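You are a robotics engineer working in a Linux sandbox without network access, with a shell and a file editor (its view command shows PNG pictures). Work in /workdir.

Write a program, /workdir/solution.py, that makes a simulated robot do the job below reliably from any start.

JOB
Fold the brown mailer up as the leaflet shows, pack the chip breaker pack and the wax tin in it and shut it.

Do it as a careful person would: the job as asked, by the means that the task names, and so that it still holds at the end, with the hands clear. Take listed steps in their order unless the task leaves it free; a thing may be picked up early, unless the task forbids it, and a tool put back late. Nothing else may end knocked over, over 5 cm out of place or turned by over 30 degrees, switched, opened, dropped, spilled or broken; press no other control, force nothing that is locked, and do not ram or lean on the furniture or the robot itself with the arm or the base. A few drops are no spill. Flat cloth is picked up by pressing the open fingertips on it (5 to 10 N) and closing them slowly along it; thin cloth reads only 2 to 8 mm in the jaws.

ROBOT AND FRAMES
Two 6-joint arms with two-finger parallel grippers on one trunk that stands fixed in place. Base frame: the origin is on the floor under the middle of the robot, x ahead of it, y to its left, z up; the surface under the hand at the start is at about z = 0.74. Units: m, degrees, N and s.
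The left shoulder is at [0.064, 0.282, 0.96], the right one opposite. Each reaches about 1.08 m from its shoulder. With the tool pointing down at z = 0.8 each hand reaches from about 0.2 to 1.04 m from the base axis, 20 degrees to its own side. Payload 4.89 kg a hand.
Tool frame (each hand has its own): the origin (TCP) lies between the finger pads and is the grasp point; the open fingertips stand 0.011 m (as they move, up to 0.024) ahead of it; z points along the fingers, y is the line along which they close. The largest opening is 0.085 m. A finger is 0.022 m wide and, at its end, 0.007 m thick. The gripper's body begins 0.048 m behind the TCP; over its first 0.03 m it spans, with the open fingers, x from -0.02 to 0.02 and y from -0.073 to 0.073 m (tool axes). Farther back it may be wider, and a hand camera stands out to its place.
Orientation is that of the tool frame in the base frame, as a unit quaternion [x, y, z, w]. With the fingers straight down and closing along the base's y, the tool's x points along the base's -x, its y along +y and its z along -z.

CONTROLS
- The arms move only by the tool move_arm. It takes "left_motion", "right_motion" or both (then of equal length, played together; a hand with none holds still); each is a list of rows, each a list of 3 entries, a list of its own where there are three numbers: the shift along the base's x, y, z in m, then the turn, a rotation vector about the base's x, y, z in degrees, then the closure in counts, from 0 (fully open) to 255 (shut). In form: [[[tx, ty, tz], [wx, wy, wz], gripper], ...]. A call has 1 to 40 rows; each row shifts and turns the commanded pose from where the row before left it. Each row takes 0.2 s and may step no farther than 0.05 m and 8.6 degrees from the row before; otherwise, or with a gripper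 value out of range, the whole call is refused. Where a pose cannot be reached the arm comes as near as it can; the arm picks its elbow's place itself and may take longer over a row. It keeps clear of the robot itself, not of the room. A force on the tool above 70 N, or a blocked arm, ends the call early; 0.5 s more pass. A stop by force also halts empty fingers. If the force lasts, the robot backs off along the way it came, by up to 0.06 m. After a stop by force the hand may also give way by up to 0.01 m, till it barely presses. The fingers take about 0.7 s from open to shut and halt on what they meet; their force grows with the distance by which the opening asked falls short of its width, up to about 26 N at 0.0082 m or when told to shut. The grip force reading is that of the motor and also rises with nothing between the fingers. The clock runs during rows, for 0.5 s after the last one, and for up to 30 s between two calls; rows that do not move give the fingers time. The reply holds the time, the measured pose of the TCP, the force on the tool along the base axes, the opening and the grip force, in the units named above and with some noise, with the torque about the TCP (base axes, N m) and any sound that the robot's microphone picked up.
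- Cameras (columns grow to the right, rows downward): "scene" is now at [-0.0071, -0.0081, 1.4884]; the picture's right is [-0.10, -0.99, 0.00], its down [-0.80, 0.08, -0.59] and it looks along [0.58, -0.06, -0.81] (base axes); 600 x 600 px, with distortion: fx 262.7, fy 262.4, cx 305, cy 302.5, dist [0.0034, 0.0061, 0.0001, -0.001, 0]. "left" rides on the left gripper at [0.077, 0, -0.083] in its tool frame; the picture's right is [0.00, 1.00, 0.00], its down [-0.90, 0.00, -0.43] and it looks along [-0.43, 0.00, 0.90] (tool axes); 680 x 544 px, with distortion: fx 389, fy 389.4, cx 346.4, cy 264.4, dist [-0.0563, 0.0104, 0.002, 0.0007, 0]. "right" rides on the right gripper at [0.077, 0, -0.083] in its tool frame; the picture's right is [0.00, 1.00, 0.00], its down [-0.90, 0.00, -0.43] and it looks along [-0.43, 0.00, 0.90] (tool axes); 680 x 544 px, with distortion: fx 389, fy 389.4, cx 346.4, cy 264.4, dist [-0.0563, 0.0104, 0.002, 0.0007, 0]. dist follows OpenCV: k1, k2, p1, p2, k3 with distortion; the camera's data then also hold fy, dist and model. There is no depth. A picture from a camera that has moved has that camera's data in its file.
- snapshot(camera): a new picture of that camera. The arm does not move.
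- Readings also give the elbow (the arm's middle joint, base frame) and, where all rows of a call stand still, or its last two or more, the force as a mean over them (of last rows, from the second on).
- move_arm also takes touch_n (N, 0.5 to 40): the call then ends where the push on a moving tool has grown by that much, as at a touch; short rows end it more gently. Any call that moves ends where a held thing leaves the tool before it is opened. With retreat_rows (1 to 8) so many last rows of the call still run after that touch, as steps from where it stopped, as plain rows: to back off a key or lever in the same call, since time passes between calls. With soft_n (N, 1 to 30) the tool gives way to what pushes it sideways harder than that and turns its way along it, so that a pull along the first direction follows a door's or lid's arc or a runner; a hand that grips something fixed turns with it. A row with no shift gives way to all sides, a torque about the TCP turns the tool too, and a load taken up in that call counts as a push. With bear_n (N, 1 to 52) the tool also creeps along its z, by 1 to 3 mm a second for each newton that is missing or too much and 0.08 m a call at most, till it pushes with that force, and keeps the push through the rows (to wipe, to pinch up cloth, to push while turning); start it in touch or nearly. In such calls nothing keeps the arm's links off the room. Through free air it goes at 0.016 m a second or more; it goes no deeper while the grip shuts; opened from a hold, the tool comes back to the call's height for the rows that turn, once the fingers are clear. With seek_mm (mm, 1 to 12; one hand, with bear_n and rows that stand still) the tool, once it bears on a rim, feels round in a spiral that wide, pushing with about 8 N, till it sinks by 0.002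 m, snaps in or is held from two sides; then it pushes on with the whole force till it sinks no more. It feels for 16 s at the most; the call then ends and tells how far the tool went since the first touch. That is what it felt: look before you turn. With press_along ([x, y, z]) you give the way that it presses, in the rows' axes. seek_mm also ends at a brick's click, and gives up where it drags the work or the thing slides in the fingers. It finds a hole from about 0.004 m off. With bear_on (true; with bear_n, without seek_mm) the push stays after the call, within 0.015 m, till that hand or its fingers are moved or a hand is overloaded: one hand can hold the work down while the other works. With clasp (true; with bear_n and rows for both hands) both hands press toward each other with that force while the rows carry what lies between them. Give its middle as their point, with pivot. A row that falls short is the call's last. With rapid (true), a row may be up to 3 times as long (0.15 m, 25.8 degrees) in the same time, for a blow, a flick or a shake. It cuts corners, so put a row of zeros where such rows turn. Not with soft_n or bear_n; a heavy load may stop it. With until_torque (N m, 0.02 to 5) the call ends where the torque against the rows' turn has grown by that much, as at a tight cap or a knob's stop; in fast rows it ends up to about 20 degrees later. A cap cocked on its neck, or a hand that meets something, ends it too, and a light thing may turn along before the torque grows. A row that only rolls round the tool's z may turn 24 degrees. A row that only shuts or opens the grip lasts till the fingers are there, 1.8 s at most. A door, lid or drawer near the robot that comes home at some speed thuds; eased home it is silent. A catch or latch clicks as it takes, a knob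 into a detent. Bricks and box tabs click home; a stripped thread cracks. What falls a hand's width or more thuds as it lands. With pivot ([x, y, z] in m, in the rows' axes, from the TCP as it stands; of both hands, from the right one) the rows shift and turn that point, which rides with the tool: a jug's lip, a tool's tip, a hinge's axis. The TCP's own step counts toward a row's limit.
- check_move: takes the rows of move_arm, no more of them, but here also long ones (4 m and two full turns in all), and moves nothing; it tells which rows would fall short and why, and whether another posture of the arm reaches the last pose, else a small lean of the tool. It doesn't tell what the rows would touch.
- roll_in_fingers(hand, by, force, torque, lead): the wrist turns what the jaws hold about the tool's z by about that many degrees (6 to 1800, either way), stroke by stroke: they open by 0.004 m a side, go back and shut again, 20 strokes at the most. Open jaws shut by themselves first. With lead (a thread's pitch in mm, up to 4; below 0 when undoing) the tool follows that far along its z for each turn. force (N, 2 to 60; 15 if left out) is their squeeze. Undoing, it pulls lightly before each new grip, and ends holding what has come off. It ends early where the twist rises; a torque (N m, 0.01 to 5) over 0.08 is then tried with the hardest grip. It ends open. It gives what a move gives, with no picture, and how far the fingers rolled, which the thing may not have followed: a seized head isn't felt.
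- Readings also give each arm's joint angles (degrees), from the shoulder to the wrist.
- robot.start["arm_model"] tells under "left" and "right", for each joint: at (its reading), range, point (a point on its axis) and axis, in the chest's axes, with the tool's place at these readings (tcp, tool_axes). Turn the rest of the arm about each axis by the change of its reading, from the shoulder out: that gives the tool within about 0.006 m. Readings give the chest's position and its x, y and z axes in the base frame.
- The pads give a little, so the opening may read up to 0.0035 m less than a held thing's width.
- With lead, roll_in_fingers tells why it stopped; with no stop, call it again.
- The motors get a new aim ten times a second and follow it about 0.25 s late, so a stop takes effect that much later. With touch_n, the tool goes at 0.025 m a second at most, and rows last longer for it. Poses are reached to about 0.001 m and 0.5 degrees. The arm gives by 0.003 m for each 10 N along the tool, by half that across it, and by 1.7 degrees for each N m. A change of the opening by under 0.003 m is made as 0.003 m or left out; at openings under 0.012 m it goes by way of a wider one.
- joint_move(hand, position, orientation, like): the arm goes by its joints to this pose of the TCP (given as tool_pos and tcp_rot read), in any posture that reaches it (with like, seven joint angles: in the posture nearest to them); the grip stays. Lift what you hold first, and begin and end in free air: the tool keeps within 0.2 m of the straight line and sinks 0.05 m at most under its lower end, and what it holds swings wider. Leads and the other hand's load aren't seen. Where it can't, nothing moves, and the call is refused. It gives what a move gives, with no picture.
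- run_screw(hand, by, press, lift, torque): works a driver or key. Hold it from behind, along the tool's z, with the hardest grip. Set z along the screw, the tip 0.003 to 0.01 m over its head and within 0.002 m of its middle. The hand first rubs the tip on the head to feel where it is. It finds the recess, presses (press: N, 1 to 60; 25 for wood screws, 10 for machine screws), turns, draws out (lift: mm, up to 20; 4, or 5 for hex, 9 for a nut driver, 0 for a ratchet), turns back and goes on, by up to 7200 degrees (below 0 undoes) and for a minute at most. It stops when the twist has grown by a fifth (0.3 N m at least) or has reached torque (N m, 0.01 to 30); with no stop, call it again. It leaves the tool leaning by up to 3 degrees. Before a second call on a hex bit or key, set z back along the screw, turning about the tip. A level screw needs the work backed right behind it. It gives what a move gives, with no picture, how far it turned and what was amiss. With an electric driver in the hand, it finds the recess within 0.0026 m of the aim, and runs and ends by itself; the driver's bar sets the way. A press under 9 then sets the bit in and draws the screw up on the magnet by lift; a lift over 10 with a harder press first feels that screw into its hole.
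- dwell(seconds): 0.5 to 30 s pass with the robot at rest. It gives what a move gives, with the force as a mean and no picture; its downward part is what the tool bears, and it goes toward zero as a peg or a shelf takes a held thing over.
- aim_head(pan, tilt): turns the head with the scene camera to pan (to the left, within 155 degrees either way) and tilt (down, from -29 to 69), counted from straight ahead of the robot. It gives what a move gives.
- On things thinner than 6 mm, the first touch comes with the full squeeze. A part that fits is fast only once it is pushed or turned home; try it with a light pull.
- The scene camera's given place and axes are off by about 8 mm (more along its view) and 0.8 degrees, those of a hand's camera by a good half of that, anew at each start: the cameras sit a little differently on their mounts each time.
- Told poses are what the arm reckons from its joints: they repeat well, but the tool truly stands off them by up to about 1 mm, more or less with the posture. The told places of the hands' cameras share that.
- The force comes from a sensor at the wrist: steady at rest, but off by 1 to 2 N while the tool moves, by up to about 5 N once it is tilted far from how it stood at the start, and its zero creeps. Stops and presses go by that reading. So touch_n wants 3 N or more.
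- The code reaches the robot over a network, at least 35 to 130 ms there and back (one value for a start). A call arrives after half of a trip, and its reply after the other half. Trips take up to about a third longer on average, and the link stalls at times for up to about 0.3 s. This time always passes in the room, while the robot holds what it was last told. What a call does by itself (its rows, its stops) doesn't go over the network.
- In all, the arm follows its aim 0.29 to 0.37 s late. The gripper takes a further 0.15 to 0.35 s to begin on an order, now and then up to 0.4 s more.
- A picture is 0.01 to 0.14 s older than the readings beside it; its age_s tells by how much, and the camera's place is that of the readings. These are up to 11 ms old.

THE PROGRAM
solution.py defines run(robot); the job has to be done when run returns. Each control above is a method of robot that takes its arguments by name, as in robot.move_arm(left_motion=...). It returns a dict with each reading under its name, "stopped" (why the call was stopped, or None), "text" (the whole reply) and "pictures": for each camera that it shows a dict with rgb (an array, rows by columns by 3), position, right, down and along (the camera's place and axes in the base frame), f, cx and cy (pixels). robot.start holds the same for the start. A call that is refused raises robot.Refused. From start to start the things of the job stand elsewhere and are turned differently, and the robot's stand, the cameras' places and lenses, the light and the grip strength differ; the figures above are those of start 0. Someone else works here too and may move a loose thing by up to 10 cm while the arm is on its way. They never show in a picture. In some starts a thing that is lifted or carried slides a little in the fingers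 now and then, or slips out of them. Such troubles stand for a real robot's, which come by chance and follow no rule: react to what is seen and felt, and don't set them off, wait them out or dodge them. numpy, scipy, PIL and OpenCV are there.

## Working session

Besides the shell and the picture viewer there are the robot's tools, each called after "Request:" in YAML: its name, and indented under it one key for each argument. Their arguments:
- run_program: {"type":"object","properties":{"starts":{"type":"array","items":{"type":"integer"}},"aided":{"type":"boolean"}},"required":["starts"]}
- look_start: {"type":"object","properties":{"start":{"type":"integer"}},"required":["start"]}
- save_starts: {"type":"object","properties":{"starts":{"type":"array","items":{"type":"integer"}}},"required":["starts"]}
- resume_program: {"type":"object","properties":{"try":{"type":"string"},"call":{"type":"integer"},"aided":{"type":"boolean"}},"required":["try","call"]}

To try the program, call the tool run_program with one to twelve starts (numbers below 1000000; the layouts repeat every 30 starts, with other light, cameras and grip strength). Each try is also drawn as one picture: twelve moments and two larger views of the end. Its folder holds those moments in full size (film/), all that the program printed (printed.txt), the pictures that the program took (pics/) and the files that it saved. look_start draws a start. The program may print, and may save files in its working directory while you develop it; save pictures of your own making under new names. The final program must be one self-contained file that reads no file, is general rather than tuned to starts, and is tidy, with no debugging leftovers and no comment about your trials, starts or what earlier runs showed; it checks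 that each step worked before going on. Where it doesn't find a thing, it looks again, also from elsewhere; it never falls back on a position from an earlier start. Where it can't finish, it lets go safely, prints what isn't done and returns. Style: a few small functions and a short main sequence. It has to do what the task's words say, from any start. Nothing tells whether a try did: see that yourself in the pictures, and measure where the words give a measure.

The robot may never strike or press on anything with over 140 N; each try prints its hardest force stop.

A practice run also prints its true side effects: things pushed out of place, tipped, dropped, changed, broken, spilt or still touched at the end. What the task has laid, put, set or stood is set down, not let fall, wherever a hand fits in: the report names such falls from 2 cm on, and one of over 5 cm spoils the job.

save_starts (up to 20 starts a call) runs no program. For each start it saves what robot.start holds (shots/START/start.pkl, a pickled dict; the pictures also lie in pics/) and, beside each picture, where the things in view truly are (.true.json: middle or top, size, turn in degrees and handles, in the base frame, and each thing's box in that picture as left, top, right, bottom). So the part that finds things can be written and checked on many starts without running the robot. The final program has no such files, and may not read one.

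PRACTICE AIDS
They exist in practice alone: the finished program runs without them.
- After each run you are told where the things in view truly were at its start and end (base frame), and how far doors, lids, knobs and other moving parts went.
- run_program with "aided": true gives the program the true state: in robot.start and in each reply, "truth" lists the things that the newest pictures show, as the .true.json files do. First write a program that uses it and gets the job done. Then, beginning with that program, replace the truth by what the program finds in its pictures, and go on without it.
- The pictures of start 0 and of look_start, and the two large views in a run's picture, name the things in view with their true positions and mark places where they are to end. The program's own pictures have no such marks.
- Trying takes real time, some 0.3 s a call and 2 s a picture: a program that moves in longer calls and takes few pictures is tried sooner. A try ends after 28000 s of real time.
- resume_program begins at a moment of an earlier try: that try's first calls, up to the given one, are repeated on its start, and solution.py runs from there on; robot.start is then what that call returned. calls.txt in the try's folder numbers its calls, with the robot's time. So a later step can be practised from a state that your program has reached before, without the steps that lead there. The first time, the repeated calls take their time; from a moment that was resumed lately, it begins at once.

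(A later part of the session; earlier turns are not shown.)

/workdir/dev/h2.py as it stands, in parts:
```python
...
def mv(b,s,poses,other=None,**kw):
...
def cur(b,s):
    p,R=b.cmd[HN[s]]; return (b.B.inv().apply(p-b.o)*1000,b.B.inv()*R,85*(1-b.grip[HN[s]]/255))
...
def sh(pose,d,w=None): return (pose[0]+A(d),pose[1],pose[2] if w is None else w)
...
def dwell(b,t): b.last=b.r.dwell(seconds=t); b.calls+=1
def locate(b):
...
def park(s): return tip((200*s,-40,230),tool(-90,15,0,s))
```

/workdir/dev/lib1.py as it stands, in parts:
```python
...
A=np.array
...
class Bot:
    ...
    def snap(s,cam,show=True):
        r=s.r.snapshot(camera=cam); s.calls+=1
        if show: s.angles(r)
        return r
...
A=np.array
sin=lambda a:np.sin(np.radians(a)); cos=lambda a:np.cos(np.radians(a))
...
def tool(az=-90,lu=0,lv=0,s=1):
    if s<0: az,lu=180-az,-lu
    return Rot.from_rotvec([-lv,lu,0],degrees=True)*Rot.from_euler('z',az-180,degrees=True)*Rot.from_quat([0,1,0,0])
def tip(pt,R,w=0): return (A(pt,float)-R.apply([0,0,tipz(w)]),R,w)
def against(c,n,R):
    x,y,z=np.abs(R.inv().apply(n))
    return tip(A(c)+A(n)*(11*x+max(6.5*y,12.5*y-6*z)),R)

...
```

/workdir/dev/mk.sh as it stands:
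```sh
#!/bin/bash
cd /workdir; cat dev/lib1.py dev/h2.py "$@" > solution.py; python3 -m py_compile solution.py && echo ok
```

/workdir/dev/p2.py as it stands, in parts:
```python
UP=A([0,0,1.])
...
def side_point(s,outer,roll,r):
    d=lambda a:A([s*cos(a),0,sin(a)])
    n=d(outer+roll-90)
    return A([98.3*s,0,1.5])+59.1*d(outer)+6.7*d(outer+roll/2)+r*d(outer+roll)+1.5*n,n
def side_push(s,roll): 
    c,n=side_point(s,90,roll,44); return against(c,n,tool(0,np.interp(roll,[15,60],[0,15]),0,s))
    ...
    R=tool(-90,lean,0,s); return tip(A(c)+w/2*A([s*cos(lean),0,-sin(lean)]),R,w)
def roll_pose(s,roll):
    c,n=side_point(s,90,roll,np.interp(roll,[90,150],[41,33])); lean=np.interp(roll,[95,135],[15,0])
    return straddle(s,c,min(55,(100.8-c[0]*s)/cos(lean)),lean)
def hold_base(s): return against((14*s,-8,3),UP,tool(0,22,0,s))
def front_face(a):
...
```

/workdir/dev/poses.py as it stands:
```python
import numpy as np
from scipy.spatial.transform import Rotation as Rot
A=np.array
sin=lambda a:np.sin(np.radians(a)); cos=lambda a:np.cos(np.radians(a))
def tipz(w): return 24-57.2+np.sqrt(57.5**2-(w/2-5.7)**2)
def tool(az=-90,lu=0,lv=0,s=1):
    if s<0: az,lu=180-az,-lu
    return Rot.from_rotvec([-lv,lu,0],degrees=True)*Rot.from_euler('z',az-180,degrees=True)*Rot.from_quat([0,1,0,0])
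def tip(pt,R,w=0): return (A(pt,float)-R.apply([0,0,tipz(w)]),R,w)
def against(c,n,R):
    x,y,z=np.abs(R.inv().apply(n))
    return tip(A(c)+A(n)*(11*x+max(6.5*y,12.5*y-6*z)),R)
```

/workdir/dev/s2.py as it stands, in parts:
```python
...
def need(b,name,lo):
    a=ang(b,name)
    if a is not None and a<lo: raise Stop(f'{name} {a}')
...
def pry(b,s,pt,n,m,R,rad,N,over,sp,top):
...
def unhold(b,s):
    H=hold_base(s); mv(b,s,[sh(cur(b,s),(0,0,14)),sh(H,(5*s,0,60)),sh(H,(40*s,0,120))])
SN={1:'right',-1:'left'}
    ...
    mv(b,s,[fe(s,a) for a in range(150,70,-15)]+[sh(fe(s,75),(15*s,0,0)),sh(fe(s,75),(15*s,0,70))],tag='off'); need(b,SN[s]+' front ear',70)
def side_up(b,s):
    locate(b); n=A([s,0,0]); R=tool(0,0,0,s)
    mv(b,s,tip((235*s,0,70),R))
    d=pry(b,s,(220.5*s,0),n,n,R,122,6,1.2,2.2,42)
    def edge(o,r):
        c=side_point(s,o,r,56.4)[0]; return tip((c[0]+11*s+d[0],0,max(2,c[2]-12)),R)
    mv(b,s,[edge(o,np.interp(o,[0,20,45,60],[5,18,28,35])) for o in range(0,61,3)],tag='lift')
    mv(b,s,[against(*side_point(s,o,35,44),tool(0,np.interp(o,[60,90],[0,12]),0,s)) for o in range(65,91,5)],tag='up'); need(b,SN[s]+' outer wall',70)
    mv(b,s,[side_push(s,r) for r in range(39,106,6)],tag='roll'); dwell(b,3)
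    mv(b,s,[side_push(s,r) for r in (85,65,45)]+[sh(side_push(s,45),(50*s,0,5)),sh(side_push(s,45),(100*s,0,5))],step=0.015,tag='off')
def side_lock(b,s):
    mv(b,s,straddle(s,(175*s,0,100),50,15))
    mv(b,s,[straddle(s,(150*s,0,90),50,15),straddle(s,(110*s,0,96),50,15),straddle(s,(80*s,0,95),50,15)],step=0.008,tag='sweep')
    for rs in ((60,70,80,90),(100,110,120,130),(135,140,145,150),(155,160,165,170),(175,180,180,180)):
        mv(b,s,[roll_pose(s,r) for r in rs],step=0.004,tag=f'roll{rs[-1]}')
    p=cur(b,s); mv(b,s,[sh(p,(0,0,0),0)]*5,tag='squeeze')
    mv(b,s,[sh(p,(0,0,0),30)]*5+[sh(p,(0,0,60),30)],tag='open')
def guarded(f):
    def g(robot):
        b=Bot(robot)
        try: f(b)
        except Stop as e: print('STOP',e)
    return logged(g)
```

Request:
resume_program:
  try: "runs/021_start1"
  call: 80
  aided: true

```text
start 1: the program ran to its end; ended at 235 s after 11 calls; force stops 0; side effects: mailer is still touched; picture: runs/022_start1/film.png
truly, at the start (base frame, m): brown mailer middle [0.402, -0.019, 0.741], turned -88.0 degrees; chip breaker pack middle [0.592, 0.2, 0.748], turned -13.0 degrees; brown mailer inside top [0.406, -0.019, 0.743], turned -88.0 degrees; wax tin middle [0.635, -0.208, 0.748], turned 15.0 degrees; brown mailer left lid wing middle [0.564, 0.096, 0.741], turned to 0.0 degrees (shut 90.0, open 0.0); brown mailer left back ear middle [0.48, 0.103, 0.741], turned to 0.0 degrees (shut 90.0, open 0.0); brown mailer left wall top middle [0.396, 0.142, 0.741], turned to 0.0 degrees (shut 90.0, open 0.0); brown mailer left inner wall middle [0.395, 0.174, 0.741], turned to 0.0 degrees (shut 90.0, open 0.0); brown mailer left outer wall middle [0.397, 0.109, 0.741], turned to -0.0 degrees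 (shut 90.0, open 0.0); brown mailer lid middle [0.567, -0.013, 0.741], turned to -0.0 degrees (shut 90.0, open 0.0); brown mailer back wall middle [0.486, -0.016, 0.741], turned to -0.0 degrees (shut 90.0, open 0.0); mailer leaflet middle [0.806, -0.058, 0.873], turned -89.0 degrees; brown mailer tuck flap middle [0.645, -0.01, 0.741], turned to -0.0 degrees (shut 90.0, open 0.0); brown mailer right lid wing middle [0.572, -0.121, 0.741], turned to 0.0 degrees (shut 90.0, open 0.0); ball of twine middle [0.855, -0.36, 0.775], turned -90.0 degrees; brown mailer left front ear middle [0.315, 0.097, 0.741], turned to -0.0 degrees (shut 90.0, open 0.0)
truly, at the end (base frame, m): brown mailer middle [0.408, -0.019, 0.741], turned -87.0 degrees; chip breaker pack middle [0.592, 0.2, 0.748], turned -13.0 degrees; brown mailer inside top [0.412, -0.019, 0.743], turned -87.0 degrees; brown mailer front wall middle [0.345, -0.022, 0.769], turned to 71.4 degrees (shut 90.0, open 0.0); brown mailer back wall middle [0.472, -0.016, 0.77], turned to 71.3 degrees (shut 90.0, open 0.0); brown mailer right front ear middle [0.372, -0.116, 0.776], turned to 89.7 degrees (shut 90.0, open 0.0); brown mailer right back ear middle [0.453, -0.113, 0.776], turned to 88.8 degrees (shut 90.0, open 0.0); brown mailer left inner wall middle [0.4, 0.174, 0.742], turned to -1.4 degrees (shut 90.0, open 0.0); brown mailer right outer wall middle [0.414, -0.147, 0.742], turned to 0.1 degrees (shut 90.0, open 0.0); brown mailer left wall top middle [0.401, 0.142, 0.742], turned to -0.3 degrees (shut 90.0, open 0.0); brown mailer left outer wall middle [0.403, 0.109, 0.742], turned to 0.8 degrees (shut 90.0, open 0.0); brown mailer left front ear middle [0.364, 0.073, 0.776], turned to 92.7 degrees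 (shut 90.0, open 0.0); brown mailer left lid wing middle [0.493, 0.093, 0.848], turned to 0.2 degrees (shut 90.0, open 0.0); brown mailer lid middle [0.497, -0.015, 0.847], turned to 1.0 degrees (shut 90.0, open 0.0); brown mailer left back ear middle [0.445, 0.078, 0.776], turned to 88.9 degrees (shut 90.0, open 0.0); brown mailer right wall top middle [0.415, -0.18, 0.742], turned to -0.0 degrees (shut 90.0, open 0.0)
truly, parts that move: brown mailer left lid wing turns from 90 (shut) to 0 (open) degrees: 0 at the start, 0 to 0.2 on the way, 0.2 at the end; brown mailer left back ear turns from 90 (shut) to 0 (open) degrees: 0 at the start, -2.2 to 150.7 on the way, 88.9 at the end; brown mailer left wall top turns from 90 (shut) to 0 (open) degrees: 0 at the start, -0.3 to 0.1 on the way, -0.3 at the end; brown mailer left inner wall turns from 90 (shut) to 0 (open) degrees: 0 at the start, -1.4 to 0.2 on the way, -1.4 at the end; brown mailer left outer wall turns from 90 (shut) to 0 (open) degrees: -0 at the start, -0.1 to 1.1 on the way, 0.8 at the end; brown mailer lid turns from 90 (shut) to 0 (open) degrees: -0 at the start, -0 to 11.7 on the way, 1 at the end; brown mailer back wall turns from 90 (shut) to 0 (open) degrees: -0 at the start, -0 to 136.1 on the way, 71.3 at the end; brown mailer tuck flap turns from 90 (shut) to 0 (open) degrees: -0 at the start, -0 to 2.6 on the way, 1.4 at the end
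```

```bash
cd /workdir; cat $(ls -d runs/* | tail -1)/log.txt; ls $(ls -d runs/* | tail -1)/pics
```

```text
frame [408. -19.] -87.8 5
#82 fe l at [-64.1 -36.1  33.8] err [-0.2 -0.4  0.5] F [-0.8 -0.7  0. ] op 0.0  
    bacwal=71 frowal=72 Lbacear=89 Lfroear=156 lid=1 Rbacear=89 Rfroear=90 [(array([-0., -0.,  1.]), -88.0, 0)]
#84 off l at [-134.5  -29.5  105.6] err [-0.4 -0.6  0.5] F [ 0.5 -1.1 -0.3] op 0.0  
    bacwal=71 frowal=71 Lbacear=89 Lfroear=93 lid=1 Rbacear=89 Rfroear=90 [(array([-0., -0.,  1.]), -88.0, 0)]
== side L 84
    bacwal=71 frowal=71 Lbacear=89 Lfroear=93 lid=1 Rbacear=89 Rfroear=90 [(array([-0., -0.,  1.]), -88.0, 0)]
frame [408. -19.] -87.8 5
   lean table 1 5.5 [-0.5 -3.6  6.2] [-239.7   -1.2   -0.1]
   lean seat 1 9.5 [-6.5  1.9 -0.2] [-232.6   -0.8    0.5]
#91 pry l at [-197.8   -0.7   79.4] err [-0.3 -0.3 -0. ] F [-0.3  0.  -0.5] op 0.0  
    bacwal=71 frowal=71 Lbacear=89 Lfroear=93 Linnwal=-1 Loutwal=1 lid=1 Rbacear=89 Rfroear=90 [(array([-0., -0.,  1.]), -87.0, 0)]
   radial -0.1
STOP pry
112_left.json
112_left.png
```

```bash
cd /workdir; python3 - <<'E'
s=open('dev/s2.py').read()
i=s.index("def side_up"); j=s.index("def side_lock")
s=s[:i]+'''def side_edge(s,o,r):
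    lean=np.interp(o,[30,90],[28,15]); R=tool(0,lean,0,s)
    c,n=side_point(s,o,r,56.4); e=o+r
    if e>90-lean: return against(side_point(s,o,r,44)[0],n,R)
    p=tip(c+R.apply([11,0,12.4]),R); return sh(p,UP*max(0,1+11*sin(lean)+24*cos(lean)-p[0][2]))
def side_up(b,s):
    locate(b); n=A([s,0,0]); R=tool(0,0,0,s)
    mv(b,s,tip((235*s,0,70),R))
    d=pry(b,s,(220.5*s,0),n,n,R,62,9,2,0.5,56)
    mv(b,s,[sh(side_edge(s,0,10),(10*s,0,4)),sh(side_edge(s,0,10),(3*s,0,0))])
    K=[(0,10),(0,18),(0,24),(2,28),(5,30)]+[(o,32) for o in range(9,91,4)]
    mv(b,s,[side_edge(s,*k) for k in K[:9]],tag='lift'); mv(b,s,[side_edge(s,*k) for k in K[9:15]],tag='lift'); mv(b,s,[side_edge(s,*k) for k in K[15:]],tag='lift')
    need(b,SN[s]+' outer wall',70)
    mv(b,s,[side_edge(s,90,r) for r in range(39,106,6)],tag='roll'); dwell(b,3)
    mv(b,s,[side_push(s,r) for r in (85,65,45)]+[sh(side_push(s,45),(50*s,0,5)),sh(side_push(s,45),(100*s,0,5))],step=0.015,tag='off')
'''+s[j:]
open('dev/s2.py','w').write(s)
E
cat > dev/r.py <<'E'
@guarded
def run(b):
    b.calls=85; locate(b)
    b.cmd['right']=(b.cmd['right'][0]-[0,0,0.009],b.cmd['right'][1])
    side_up(b,-1); b.snap('left'); print('== lock L',b.calls); side_lock(b,-1); b.snap('left'); unhold(b,1)
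    mv(b,1,park(1),park(-1)); b.snap('scene')
E
dev/mk.sh dev/p2.py dev/s2.py dev/r.py; sed -n 82,88p runs/022_start1/calls.txt
```

```text
ok
82 211.3 s move_arm
83 219.9 s dwell
84 222.4 s move_arm
85 222.4 s snapshot
86 226.4 s move_arm
87 227.7 s move_arm
88 228.8 s move_arm
```

Request:
resume_program:
  try: "runs/022_start1"
  call: 85
  aided: true

```text
start 1: the program ran to its end; ended at 297 s after 29 calls; force stops 0; side effects: none; picture: runs/023_start1/film.png
truly, at the start (base frame, m): brown mailer middle [0.402, -0.019, 0.741], turned -88.0 degrees; chip breaker pack middle [0.592, 0.2, 0.748], turned -13.0 degrees; brown mailer inside top [0.406, -0.019, 0.743], turned -88.0 degrees; wax tin middle [0.635, -0.208, 0.748], turned 15.0 degrees; brown mailer left lid wing middle [0.564, 0.096, 0.741], turned to 0.0 degrees (shut 90.0, open 0.0); brown mailer left back ear middle [0.48, 0.103, 0.741], turned to 0.0 degrees (shut 90.0, open 0.0); brown mailer left wall top middle [0.396, 0.142, 0.741], turned to 0.0 degrees (shut 90.0, open 0.0); brown mailer left inner wall middle [0.395, 0.174, 0.741], turned to 0.0 degrees (shut 90.0, open 0.0); brown mailer left outer wall middle [0.397, 0.109, 0.741], turned to -0.0 degrees (shut 90.0, open 0.0); brown mailer lid middle [0.567, -0.013, 0.741], turned to -0.0 degrees (shut 90.0, open 0.0); brown mailer back wall middle [0.486, -0.016, 0.741], turned to -0.0 degrees (shut 90.0, open 0.0); mailer leaflet middle [0.806, -0.058, 0.873], turned -89.0 degrees; brown mailer tuck flap middle [0.645, -0.01, 0.741], turned to -0.0 degrees (shut 90.0, open 0.0); brown mailer right lid wing middle [0.572, -0.121, 0.741], turned to 0.0 degrees (shut 90.0, open 0.0); ball of twine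 middle [0.855, -0.36, 0.775], turned -90.0 degrees; brown mailer left front ear middle [0.315, 0.097, 0.741], turned to -0.0 degrees (shut 90.0, open 0.0)
truly, at the end (base frame, m): brown mailer middle [0.409, -0.019, 0.741], turned -87.0 degrees; chip breaker pack middle [0.592, 0.2, 0.748], turned -13.0 degrees; brown mailer inside top [0.413, -0.019, 0.743], turned -87.0 degrees; wax tin middle [0.635, -0.208, 0.748], turned 15.0 degrees; brown mailer left inner wall middle [0.403, 0.117, 0.815], turned to 62.2 degrees (shut 90.0, open 0.0); brown mailer left lid wing middle [0.489, 0.093, 0.849], turned to 0.2 degrees (shut 90.0, open 0.0); brown mailer right lid wing middle [0.499, -0.124, 0.849], turned to 1.1 degrees (shut 90.0, open 0.0); brown mailer left wall top middle [0.403, 0.124, 0.785], turned to 1.4 degrees (shut 90.0, open 0.0); brown mailer left front ear middle [0.365, 0.079, 0.775], turned to 77.2 degrees (shut 90.0, open 0.0); brown mailer left outer wall middle [0.404, 0.1, 0.762], turned to 44.2 degrees (shut 90.0, open 0.0); brown mailer right front ear middle [0.374, -0.116, 0.775], turned to 89.6 degrees (shut 90.0, open 0.0); brown mailer left back ear middle [0.444, 0.083, 0.775], turned to 77.2 degrees (shut 90.0, open 0.0); brown mailer tuck flap middle [0.515, -0.014, 0.924], turned to 1.3 degrees (shut 90.0, open 0.0); brown mailer right inner wall middle [0.418, -0.212, 0.742], turned to -0.0 degrees (shut 90.0, open 0.0); brown mailer right back ear middle [0.452, -0.113, 0.775], turned to 88.8 degrees (shut 90.0, open 0.0); brown mailer right wall top middle [0.416, -0.18, 0.742], turned to -0.0 degrees (shut 90.0, open 0.0)
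truly, parts that move: brown mailer left lid wing turns from 90 (shut) to 0 (open) degrees: 0 at the start, 0 to 0.2 on the way, 0.2 at the end; brown mailer left back ear turns from 90 (shut) to 0 (open) degrees: 0 at the start, 0 to 113.8 on the way, 77.2 at the end; brown mailer left wall top turns from 90 (shut) to 0 (open) degrees: 0 at the start, 0 to 13.4 on the way, 1.4 at the end; brown mailer left inner wall turns from 90 (shut) to 0 (open) degrees: 0 at the start, 0 to 105.3 on the way, 62.2 at the end; brown mailer left outer wall turns from 90 (shut) to 0 (open) degrees: -0 at the start, -0 to 81.5 on the way, 44.2 at the end; brown mailer lid turns from 90 (shut) to 0 (open) degrees: -0 at the start, -0 to 1.1 on the way, 0.8 at the end; brown mailer back wall turns from 90 (shut) to 0 (open) degrees: -0 at the start, -0 to 73.5 on the way, 73.5 at the end; brown mailer tuck flap turns from 90 (shut) to 0 (open) degrees: -0 at the start, -0 to 1.3 on the way, 1.3 at the end
```

```bash
cd /workdir; cat $(ls -d runs/* | tail -1)/log.txt; ls $(ls -d runs/* | tail -1)/pics
```

```text
frame [408. -19.] -87.8 5
frame [408. -19.] -87.8 5
   lean table 1 5.5 [-0.2 -0.1  4.2] [-239.3    0.2   -0.2]
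   lean seat 1 10.2 [-8.4 -1.1  0.7] [-232.4   -1.     0.1]
#91 pry l at [-204.4   -0.2   50. ] err [-1.9 -0.2  0.6] F [-2.9  1.5  2. ] op 0.0  
    bacwal=71 frowal=71 Lbacear=89 Lfroear=93 Linnwal=47 Lwaltop=13 lid=1 Rbacear=89 Rfroear=90 Rlidwin=1 [(array([-0., -0.,  1.]), -88.0, 0)]
   radial 3.0
#93 back l at [-242.3   -0.3    3.2] err [-1.2 -0.2  0.1] F [ 0.3 -0.1  0.8] op 0.0  
    bacwal=71 frowal=71 Lbacear=89 Lfroear=93 Linnwal=24 Lwaltop=1 lid=1 Rbacear=89 Rfroear=90 Rlidwin=1 [(array([0., 1., 1.]), -87.0, 0)]
#95 lift l at [-199.1   -0.2   55. ] err [-1.2 -0.2  0.3] F [-1.5 -1.5  0.1] op 0.0  
    bacwal=71 frowal=71 Lbacear=89 Lfroear=93 Linnwal=37 Loutwal=14 Lwaltop=8 lid=1 Rbacear=89 Rfroear=90 Rlidwin=1 [(array([0., 1., 1.]), -87.0, 0)]
#96 lift l at [-166.4   -0.9   89.6] err [-1.3 -0.9  0.2] F [-1.2 -1.   0.4] op 0.0  
    bacwal=71 frowal=71 Lbacear=89 Lfroear=93 Linnwal=40 Loutwal=37 Lwaltop=9 lid=1 Rbacear=89 Rfroear=90 Rlidwin=1 [(array([0., 1., 1.]), -87.0, 0)]
#97 lift l at [-83.5  -0.6 110.1] err [-0.8 -0.7  0.6] F [-1.1 -1.5  1.3] op 0.0  
    bacwal=71 frowal=71 Lbacear=89 Lfroear=93 Linnwal=46 Loutwal=71 Lwaltop=11 lid=1 Rbacear=89 Rfroear=90 Rlidwin=1 [(array([0., 1., 1.]), -87.0, 0)]
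#98 roll l at [-49.9  -0.4  61.1] err [-1.4 -0.5  0.9] F [ 0.1 -0.4  2.3] op 0.0  
    bacwal=71 frowal=71 Lbacear=89 Lfroear=93 Linnwal=98 Loutwal=82 Lwaltop=13 lid=1 Rbacear=89 Rfroear=90 Rlidwin=1 [(array([0., 1., 1.]), -87.0, 0)]
#100 off l at [-171.4   -0.9  109.4] err [-1.3 -0.9  0.9] F [ 0.5 -1.   0.3] op 0.0  
    bacwal=71 frowal=71 Lbacear=89 Lfroear=93 Linnwal=55 Loutwal=44 Lwaltop=1 lid=1 Rbacear=89 Rfroear=90 Rlidwin=1 [(array([0., 1., 1.]), -87.0, 0)]
    bacwal=71 frowal=71 Lbacear=89 Lfroear=93 Linnwal=55 Loutwal=44 Lwaltop=1 lid=1 Rbacear=89 Rfroear=90 [(array([0., 1., 1.]), -87.0, 0)]
== lock L 101
#103 sweep l at [-104.3   -0.4   86.4] err [-0.9 -0.4  0.8] F [-0.3 -1.1  1.1] op 49.9  
    bacwal=71 frowal=71 Lbacear=89 Lfroear=93 Linnwal=69 Loutwal=72 Lwaltop=3 lid=1 Rbacear=89 Rfroear=90 [(array([0., 1., 1.]), -87.0, 0)]
#104 roll90 l at [-76.9   0.2  60.2] err [-0.8  0.1  2.8] F [-1.7  0.5  5.5] op 52.0  
    bacwal=73 frowal=73 Lbacear=114 Lfroear=114 Linnwal=104 Loutwal=66 Lwaltop=8 lid=1 Rbacear=89 Rfroear=90 [(array([0., 1., 1.]), -87.0, 0)]
#105 roll130 l at [-81.7   0.8  44.4] err [0.5 0.7 4.5] F [ 2.2  2.2 10.6] op 43.9  
    bacwal=73 frowal=73 Lbacear=110 Lfroear=110 Linnwal=104 Loutwal=68 Lwaltop=8 lid=1 Rbacear=89 Rfroear=90 [(array([0., 1., 1.]), -87.0, 0)]
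#106 roll150 l at [-86.4   0.6  39.3] err [1.  0.5 5. ] F [ 2.5  0.1 11.2] op 40.0  
    bacwal=72 frowal=72 Lbacear=94 Lfroear=95 Linnwal=104 Loutwal=62 Lwaltop=8 lid=1 Rbacear=89 Rfroear=90 [(array([0., 1., 1.]), -87.0, 0)]
#107 roll170 l at [-92.2   0.2  32.6] err [0.4 0.1 3.4] F [1.5 2.8 8.1] op 42.8  
    bacwal=73 frowal=73 Lbacear=83 Lfroear=83 Linnwal=105 Loutwal=56 Lwaltop=8 lid=1 Rbacear=89 Rfroear=90 [(array([0., 1., 1.]), -87.0, 0)]
#108 roll180 l at [-95.5   0.4  30.6] err [-0.   0.2  2.7] F [1.6 1.2 7.2] op 43.2  
    bacwal=73 frowal=73 Lbacear=76 Lfroear=77 Linnwal=105 Loutwal=54 Lwaltop=8 lid=1 Rbacear=89 Rfroear=90 [(array([0., 1., 1.]), -87.0, 0)]
#109 squeeze l at [-95.7   0.4  30.5] err [-0.2  0.2  2.6] F [1.2 1.5 7.5] op 43.2  
    bacwal=74 frowal=73 Lbacear=77 Lfroear=77 Linnwal=105 Loutwal=54 Lwaltop=8 lid=1 Rbacear=89 Rfroear=90 [(array([0., 1., 1.]), -87.0, 0)]
#110 open l at [-95.9  -0.3  88.5] err [-0.5 -0.3  0.6] F [0.  0.2 0.4] op 29.5 t=1.02 stopped in row 7 (left hand): the held thing left the tool;  
    bacwal=74 frowal=73 Lbacear=77 Lfroear=77 Linnwal=62 Loutwal=44 Lwaltop=1 lid=1 Rbacear=89 Rfroear=90 [(array([0., 1., 1.]), -87.0, 0)]
    bacwal=74 frowal=73 Lbacear=77 Lfroear=77 Linnwal=62 Loutwal=44 Lwaltop=1 lid=1 Rbacear=89 Rfroear=90 [(array([0., 1., 1.]), -87.0, 0)]
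  SHORT right 8.754077848750105 112
  SHORT right 9.643931603303326 113
    Lbacear=77 Lfroear=77 Linnwal=62 Loutwal=44 Lwaltop=1 Rbacear=89 Rfroear=90 Rlidwin=1 tucfla=1 [(array([0., 1., 1.]), -87.0, 0)]
113_left.json
113_left.png
131_left.json
131_left.png
143_left.json
143_left.png
146_scene.json
146_scene.png
```

```bash
cd /workdir
python3 - <<'E'
s=open('dev/p2.py').read()
s=s.replace("6.7*d(outer+roll/2)","6.7*d(outer+np.interp(roll,[0,55,112,180],[0,10,12,78]))")
i=s.index("def roll_pose"); j=s.index("def hold_base")
s=s[:i]+'''def scoop(s,u,z,w,lean):
    "outer fingertip's inner edge at (u,z)"
    R=tool(-90,lean,0,s); return tip(A((u*s,0,z))-w/2*A([s*cos(lean),0,-sin(lean)]),R,w)
def roll_pose(s,roll):
    c,n=side_point(s,90,roll,np.interp(roll,[90,160],[38,35])); z=np.interp(roll,[60,112,150,180],[50,42,33,28])
    du,dz=100.3-c[0]*s,c[2]-z
    return scoop(s,100.3,z,np.hypot(du,dz),np.degrees(np.arctan2(dz,du)))
'''+s[j:]
open('dev/p2.py','w').write(s)
s=open('dev/s2.py').read()
i=s.index("def side_lock"); j=s.index("def guarded")
s=s[:i]+'''def side_lock(b,s):
    mv(b,s,[scoop(s,235,75,85,55),scoop(s,215,36,85,55)])
    mv(b,s,[scoop(s,150,35,85,55)]+[scoop(s,100.3+48*cos(a),1.5+48*sin(a),85,55) for a in range(45,91,9)],step=0.01,tag='scoop')
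    mv(b,s,[scoop(s,100.3,50,w,55) for w in (76,68,60,60)],tag='close')
    for rs in ((70,80,90,100),(106,112,120,130),(135,140,145,150),(155,160,165,170),(175,180,180,180)):
        mv(b,s,[roll_pose(s,r) for r in rs],step=0.004,tag=f'roll{rs[-1]}')
    p=cur(b,s); mv(b,s,[sh(p,(0,0,0),0)]*5,tag='squeeze')
    mv(b,s,[sh(p,(0,0,0),30)]*5,tag='open'); mv(b,s,sh(p,(0,0,60),30),tag='up')
'''+s[j:]
open('dev/s2.py','w').write(s)
E
python3 - <<'E'
import sys; sys.path.insert(0,'/workdir/dev')
from poses import *
exec(open('/workdir/dev/p2.py').read())
for r in (60,70,90,112,130,150,165,180):
    p=roll_pose(1,r); print(r,p[0].round(),round(p[2]),np.degrees(np.arccos(-p[1].apply([0,0,1])[2])).round())
E
cat > dev/r.py <<'E'
@guarded
def run(b):
    b.calls=101; locate(b)
    b.cmd['right']=(b.cmd['right'][0]-[0,0,0.009],b.cmd['right'][1])
    side_lock(b,-1); b.snap('left'); unhold(b,1)
    mv(b,1,park(1),park(-1)); b.snap('scene')
E
dev/mk.sh dev/p2.py dev/s2.py dev/r.py; grep -n snapshot runs/023_start1/calls.txt | tail -4
```

```text
60 [98.  0. 83.] 52 47.0
70 [95.  0. 81.] 51 41.0
90 [90.  0. 76.] 47 29.0
112 [88.  0. 70.] 40 18.0
130 [88. -0. 64.] 35 11.0
150 [89.  0. 58.] 26 5.0
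165 [91.  0. 55.] 19 1.0
180 [93.  0. 52.] 10 6.0
ok
85:85 222.4 s snapshot
101:101 260.0 s snapshot
111:111 291.3 s snapshot
114:114 297.2 s snapshot
```

Request:
resume_program:
  try: "runs/023_start1"
  call: 101
  aided: true

```text
start 1: the program ran to its end; ended at 288 s after 15 calls; force stops 0; side effects: none; picture: runs/024_start1/film.png
truly, at the start (base frame, m): brown mailer middle [0.402, -0.019, 0.741], turned -88.0 degrees; chip breaker pack middle [0.592, 0.2, 0.748], turned -13.0 degrees; brown mailer inside top [0.406, -0.019, 0.743], turned -88.0 degrees; wax tin middle [0.635, -0.208, 0.748], turned 15.0 degrees; brown mailer left lid wing middle [0.564, 0.096, 0.741], turned to 0.0 degrees (shut 90.0, open 0.0); brown mailer left back ear middle [0.48, 0.103, 0.741], turned to 0.0 degrees (shut 90.0, open 0.0); brown mailer left wall top middle [0.396, 0.142, 0.741], turned to 0.0 degrees (shut 90.0, open 0.0); brown mailer left inner wall middle [0.395, 0.174, 0.741], turned to 0.0 degrees (shut 90.0, open 0.0); brown mailer left outer wall middle [0.397, 0.109, 0.741], turned to -0.0 degrees (shut 90.0, open 0.0); brown mailer lid middle [0.567, -0.013, 0.741], turned to -0.0 degrees (shut 90.0, open 0.0); brown mailer back wall middle [0.486, -0.016, 0.741], turned to -0.0 degrees (shut 90.0, open 0.0); mailer leaflet middle [0.806, -0.058, 0.873], turned -89.0 degrees; brown mailer tuck flap middle [0.645, -0.01, 0.741], turned to -0.0 degrees (shut 90.0, open 0.0); brown mailer right lid wing middle [0.572, -0.121, 0.741], turned to 0.0 degrees (shut 90.0, open 0.0); ball of twine middle [0.855, -0.36, 0.775], turned -90.0 degrees; brown mailer left front ear middle [0.315, 0.097, 0.741], turned to -0.0 degrees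 (shut 90.0, open 0.0)
truly, at the end (base frame, m): brown mailer middle [0.409, -0.019, 0.741], turned -88.0 degrees; chip breaker pack middle [0.592, 0.2, 0.748], turned -13.0 degrees; brown mailer inside top [0.413, -0.019, 0.743], turned -88.0 degrees; wax tin middle [0.635, -0.208, 0.748], turned 15.0 degrees; brown mailer left inner wall middle [0.404, 0.1, 0.814], turned to 68.8 degrees (shut 90.0, open 0.0); brown mailer right lid wing middle [0.5, -0.124, 0.849], turned to 1.2 degrees (shut 90.0, open 0.0); brown mailer left lid wing middle [0.491, 0.093, 0.848], turned to 0.2 degrees (shut 90.0, open 0.0); brown mailer left wall top middle [0.403, 0.119, 0.79], turned to 14.1 degrees (shut 90.0, open 0.0); brown mailer right front ear middle [0.373, -0.116, 0.776], turned to 89.6 degrees (shut 90.0, open 0.0); brown mailer left front ear middle [0.365, 0.075, 0.776], turned to 87.1 degrees (shut 90.0, open 0.0); brown mailer left outer wall middle [0.404, 0.098, 0.764], turned to 50.1 degrees (shut 90.0, open 0.0); brown mailer right inner wall middle [0.417, -0.212, 0.742], turned to -0.0 degrees (shut 90.0, open 0.0); brown mailer right back ear middle [0.453, -0.112, 0.776], turned to 88.8 degrees (shut 90.0, open 0.0); brown mailer left back ear middle [0.445, 0.079, 0.776], turned to 87.1 degrees (shut 90.0, open 0.0); brown mailer right wall top middle [0.416, -0.18, 0.742], turned to -0.0 degrees (shut 90.0, open 0.0); brown mailer tuck flap middle [0.518, -0.014, 0.923], turned to 1.3 degrees (shut 90.0, open 0.0)
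truly, parts that move: brown mailer left lid wing turns from 90 (shut) to 0 (open) degrees: 0 at the start, 0 to 0.2 on the way, 0.2 at the end; brown mailer left back ear turns from 90 (shut) to 0 (open) degrees: 0 at the start, 0 to 93 on the way, 87.1 at the end; brown mailer left wall top turns from 90 (shut) to 0 (open) degrees: 0 at the start, 0 to 32 on the way, 14.1 at the end; brown mailer left inner wall turns from 90 (shut) to 0 (open) degrees: 0 at the start, 0 to 122.7 on the way, 68.8 at the end; brown mailer left outer wall turns from 90 (shut) to 0 (open) degrees: -0 at the start, -0 to 91.3 on the way, 50.1 at the end; brown mailer lid turns from 90 (shut) to 0 (open) degrees: -0 at the start, -0 to 1 on the way, 0.9 at the end; brown mailer back wall turns from 90 (shut) to 0 (open) degrees: -0 at the start, -0 to 72.2 on the way, 72.2 at the end; brown mailer tuck flap turns from 90 (shut) to 0 (open) degrees: -0 at the start, -0 to 1.3 on the way, 1.3 at the end
```

```bash
cd /workdir; cat $(ls -d runs/* | tail -1)/log.txt; ls $(ls -d runs/* | tail -1)/pics
```

```text
frame [408.8 -19. ] -87.4 5
#103 scoop l at [-65.6   0.   77.4] err [-0.4 -0.   0.6] F [-1.8 -2.1  2. ] op 85.2  
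    bacwal=71 frowal=71 Lbacear=89 Lfroear=93 Linnwal=55 Loutwal=88 Lwaltop=1 lid=1 Rbacear=89 Rfroear=90 [(array([0. , 0.2, 1. ]), -87.0, 0)]
#104 close l at [-79.2   0.5  71.9] err [-0.3  0.5  0.3] F [-0.8 -2.5  1.9] op 60.4  
    bacwal=71 frowal=71 Lbacear=89 Lfroear=93 Linnwal=54 Loutwal=88 Lwaltop=1 lid=1 Rbacear=89 Rfroear=90 [(array([0. , 0.2, 1. ]), -87.0, 0)]
#105 roll100 l at [-79.4   0.4  52. ] err [-0.4  0.4  0.9] F [-0.3 -1.6  2.2] op 45.1  
    bacwal=71 frowal=71 Lbacear=90 Lfroear=93 Linnwal=89 Loutwal=90 Lwaltop=7 lid=1 Rbacear=89 Rfroear=90 [(array([0. , 0.2, 1. ]), -87.0, 0)]
#106 roll130 l at [-82.7   0.1  40.5] err [ 0.3 -0.1  0.4] F [-0.  -0.7  2.4] op 34.8  
    bacwal=71 frowal=71 Lbacear=93 Lfroear=93 Linnwal=116 Loutwal=91 Lwaltop=10 lid=1 Rbacear=89 Rfroear=90 [(array([0. , 0.2, 1. ]), -87.0, 0)]
#107 roll150 l at [-85.8   0.7  37.7] err [1.4 0.6 3.8] F [ 4.9 -1.5  8.5] op 29.3  
    bacwal=71 frowal=72 Lbacear=90 Lfroear=90 Linnwal=123 Loutwal=90 Lwaltop=15 lid=1 Rbacear=89 Rfroear=90 [(array([0. , 0.2, 1. ]), -87.0, 0)]
#108 roll170 l at [-87.1   0.6  36.5] err [4.6 0.5 7. ] F [12.1 -3.8 15.2] op 27.6  
    bacwal=72 frowal=72 Lbacear=89 Lfroear=89 Linnwal=119 Loutwal=90 Lwaltop=25 lid=1 Rbacear=89 Rfroear=90 [(array([0. , 0.2, 1. ]), -87.0, 0)]
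#109 roll180 l at [-88.4   0.8  35.9] err [6.  0.6 8.1] F [13.5 -2.4 17.8] op 28.1  
    bacwal=72 frowal=72 Lbacear=89 Lfroear=89 Linnwal=115 Loutwal=90 Lwaltop=31 lid=1 Rbacear=89 Rfroear=90 [(array([0. , 0.2, 1. ]), -87.0, 0)]
#110 squeeze l at [-88.7   0.8  35.8] err [5.9 0.6 8. ] F [14.  -3.1 17.9] op 28.1  
    bacwal=72 frowal=72 Lbacear=89 Lfroear=89 Linnwal=114 Loutwal=90 Lwaltop=32 lid=1 Rbacear=89 Rfroear=90 [(array([0. , 0.2, 1. ]), -88.0, 0)]
#111 open l at [-87.4   1.   37.3] err [6.7 0.8 9.6] F [1.2 0.6 3.6] op 30.7  
  SHORT left 11.756760731581792 111
    bacwal=72 frowal=72 Lbacear=89 Lfroear=89 Linnwal=112 Loutwal=89 Lwaltop=29 lid=1 Rbacear=89 Rfroear=90 [(array([0. , 0.2, 1. ]), -88.0, 0)]
#112 up l at [-95.    0.5  87.4] err [ 0.2  0.4 -0.4] F [ 0.5  0.3 -0.2] op 30.4  
    bacwal=72 frowal=72 Lbacear=87 Lfroear=87 Linnwal=69 Loutwal=50 Lwaltop=14 lid=1 Rbacear=89 Rfroear=90 [(array([0. , 0.2, 1. ]), -88.0, 0)]
    bacwal=72 frowal=72 Lbacear=87 Lfroear=87 Linnwal=69 Loutwal=50 Lwaltop=14 lid=1 Rbacear=89 Rfroear=90 [(array([0. , 0.2, 1. ]), -88.0, 0)]
    Lbacear=87 Lfroear=87 Linnwal=69 Loutwal=50 Lwaltop=14 Rbacear=89 Rfroear=90 Rlidwin=1 tucfla=1 [(array([0. , 0.2, 1. ]), -88.0, 0)]
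133_left.json
133_left.png
147_left.json
147_left.png
150_scene.json
150_scene.png
```

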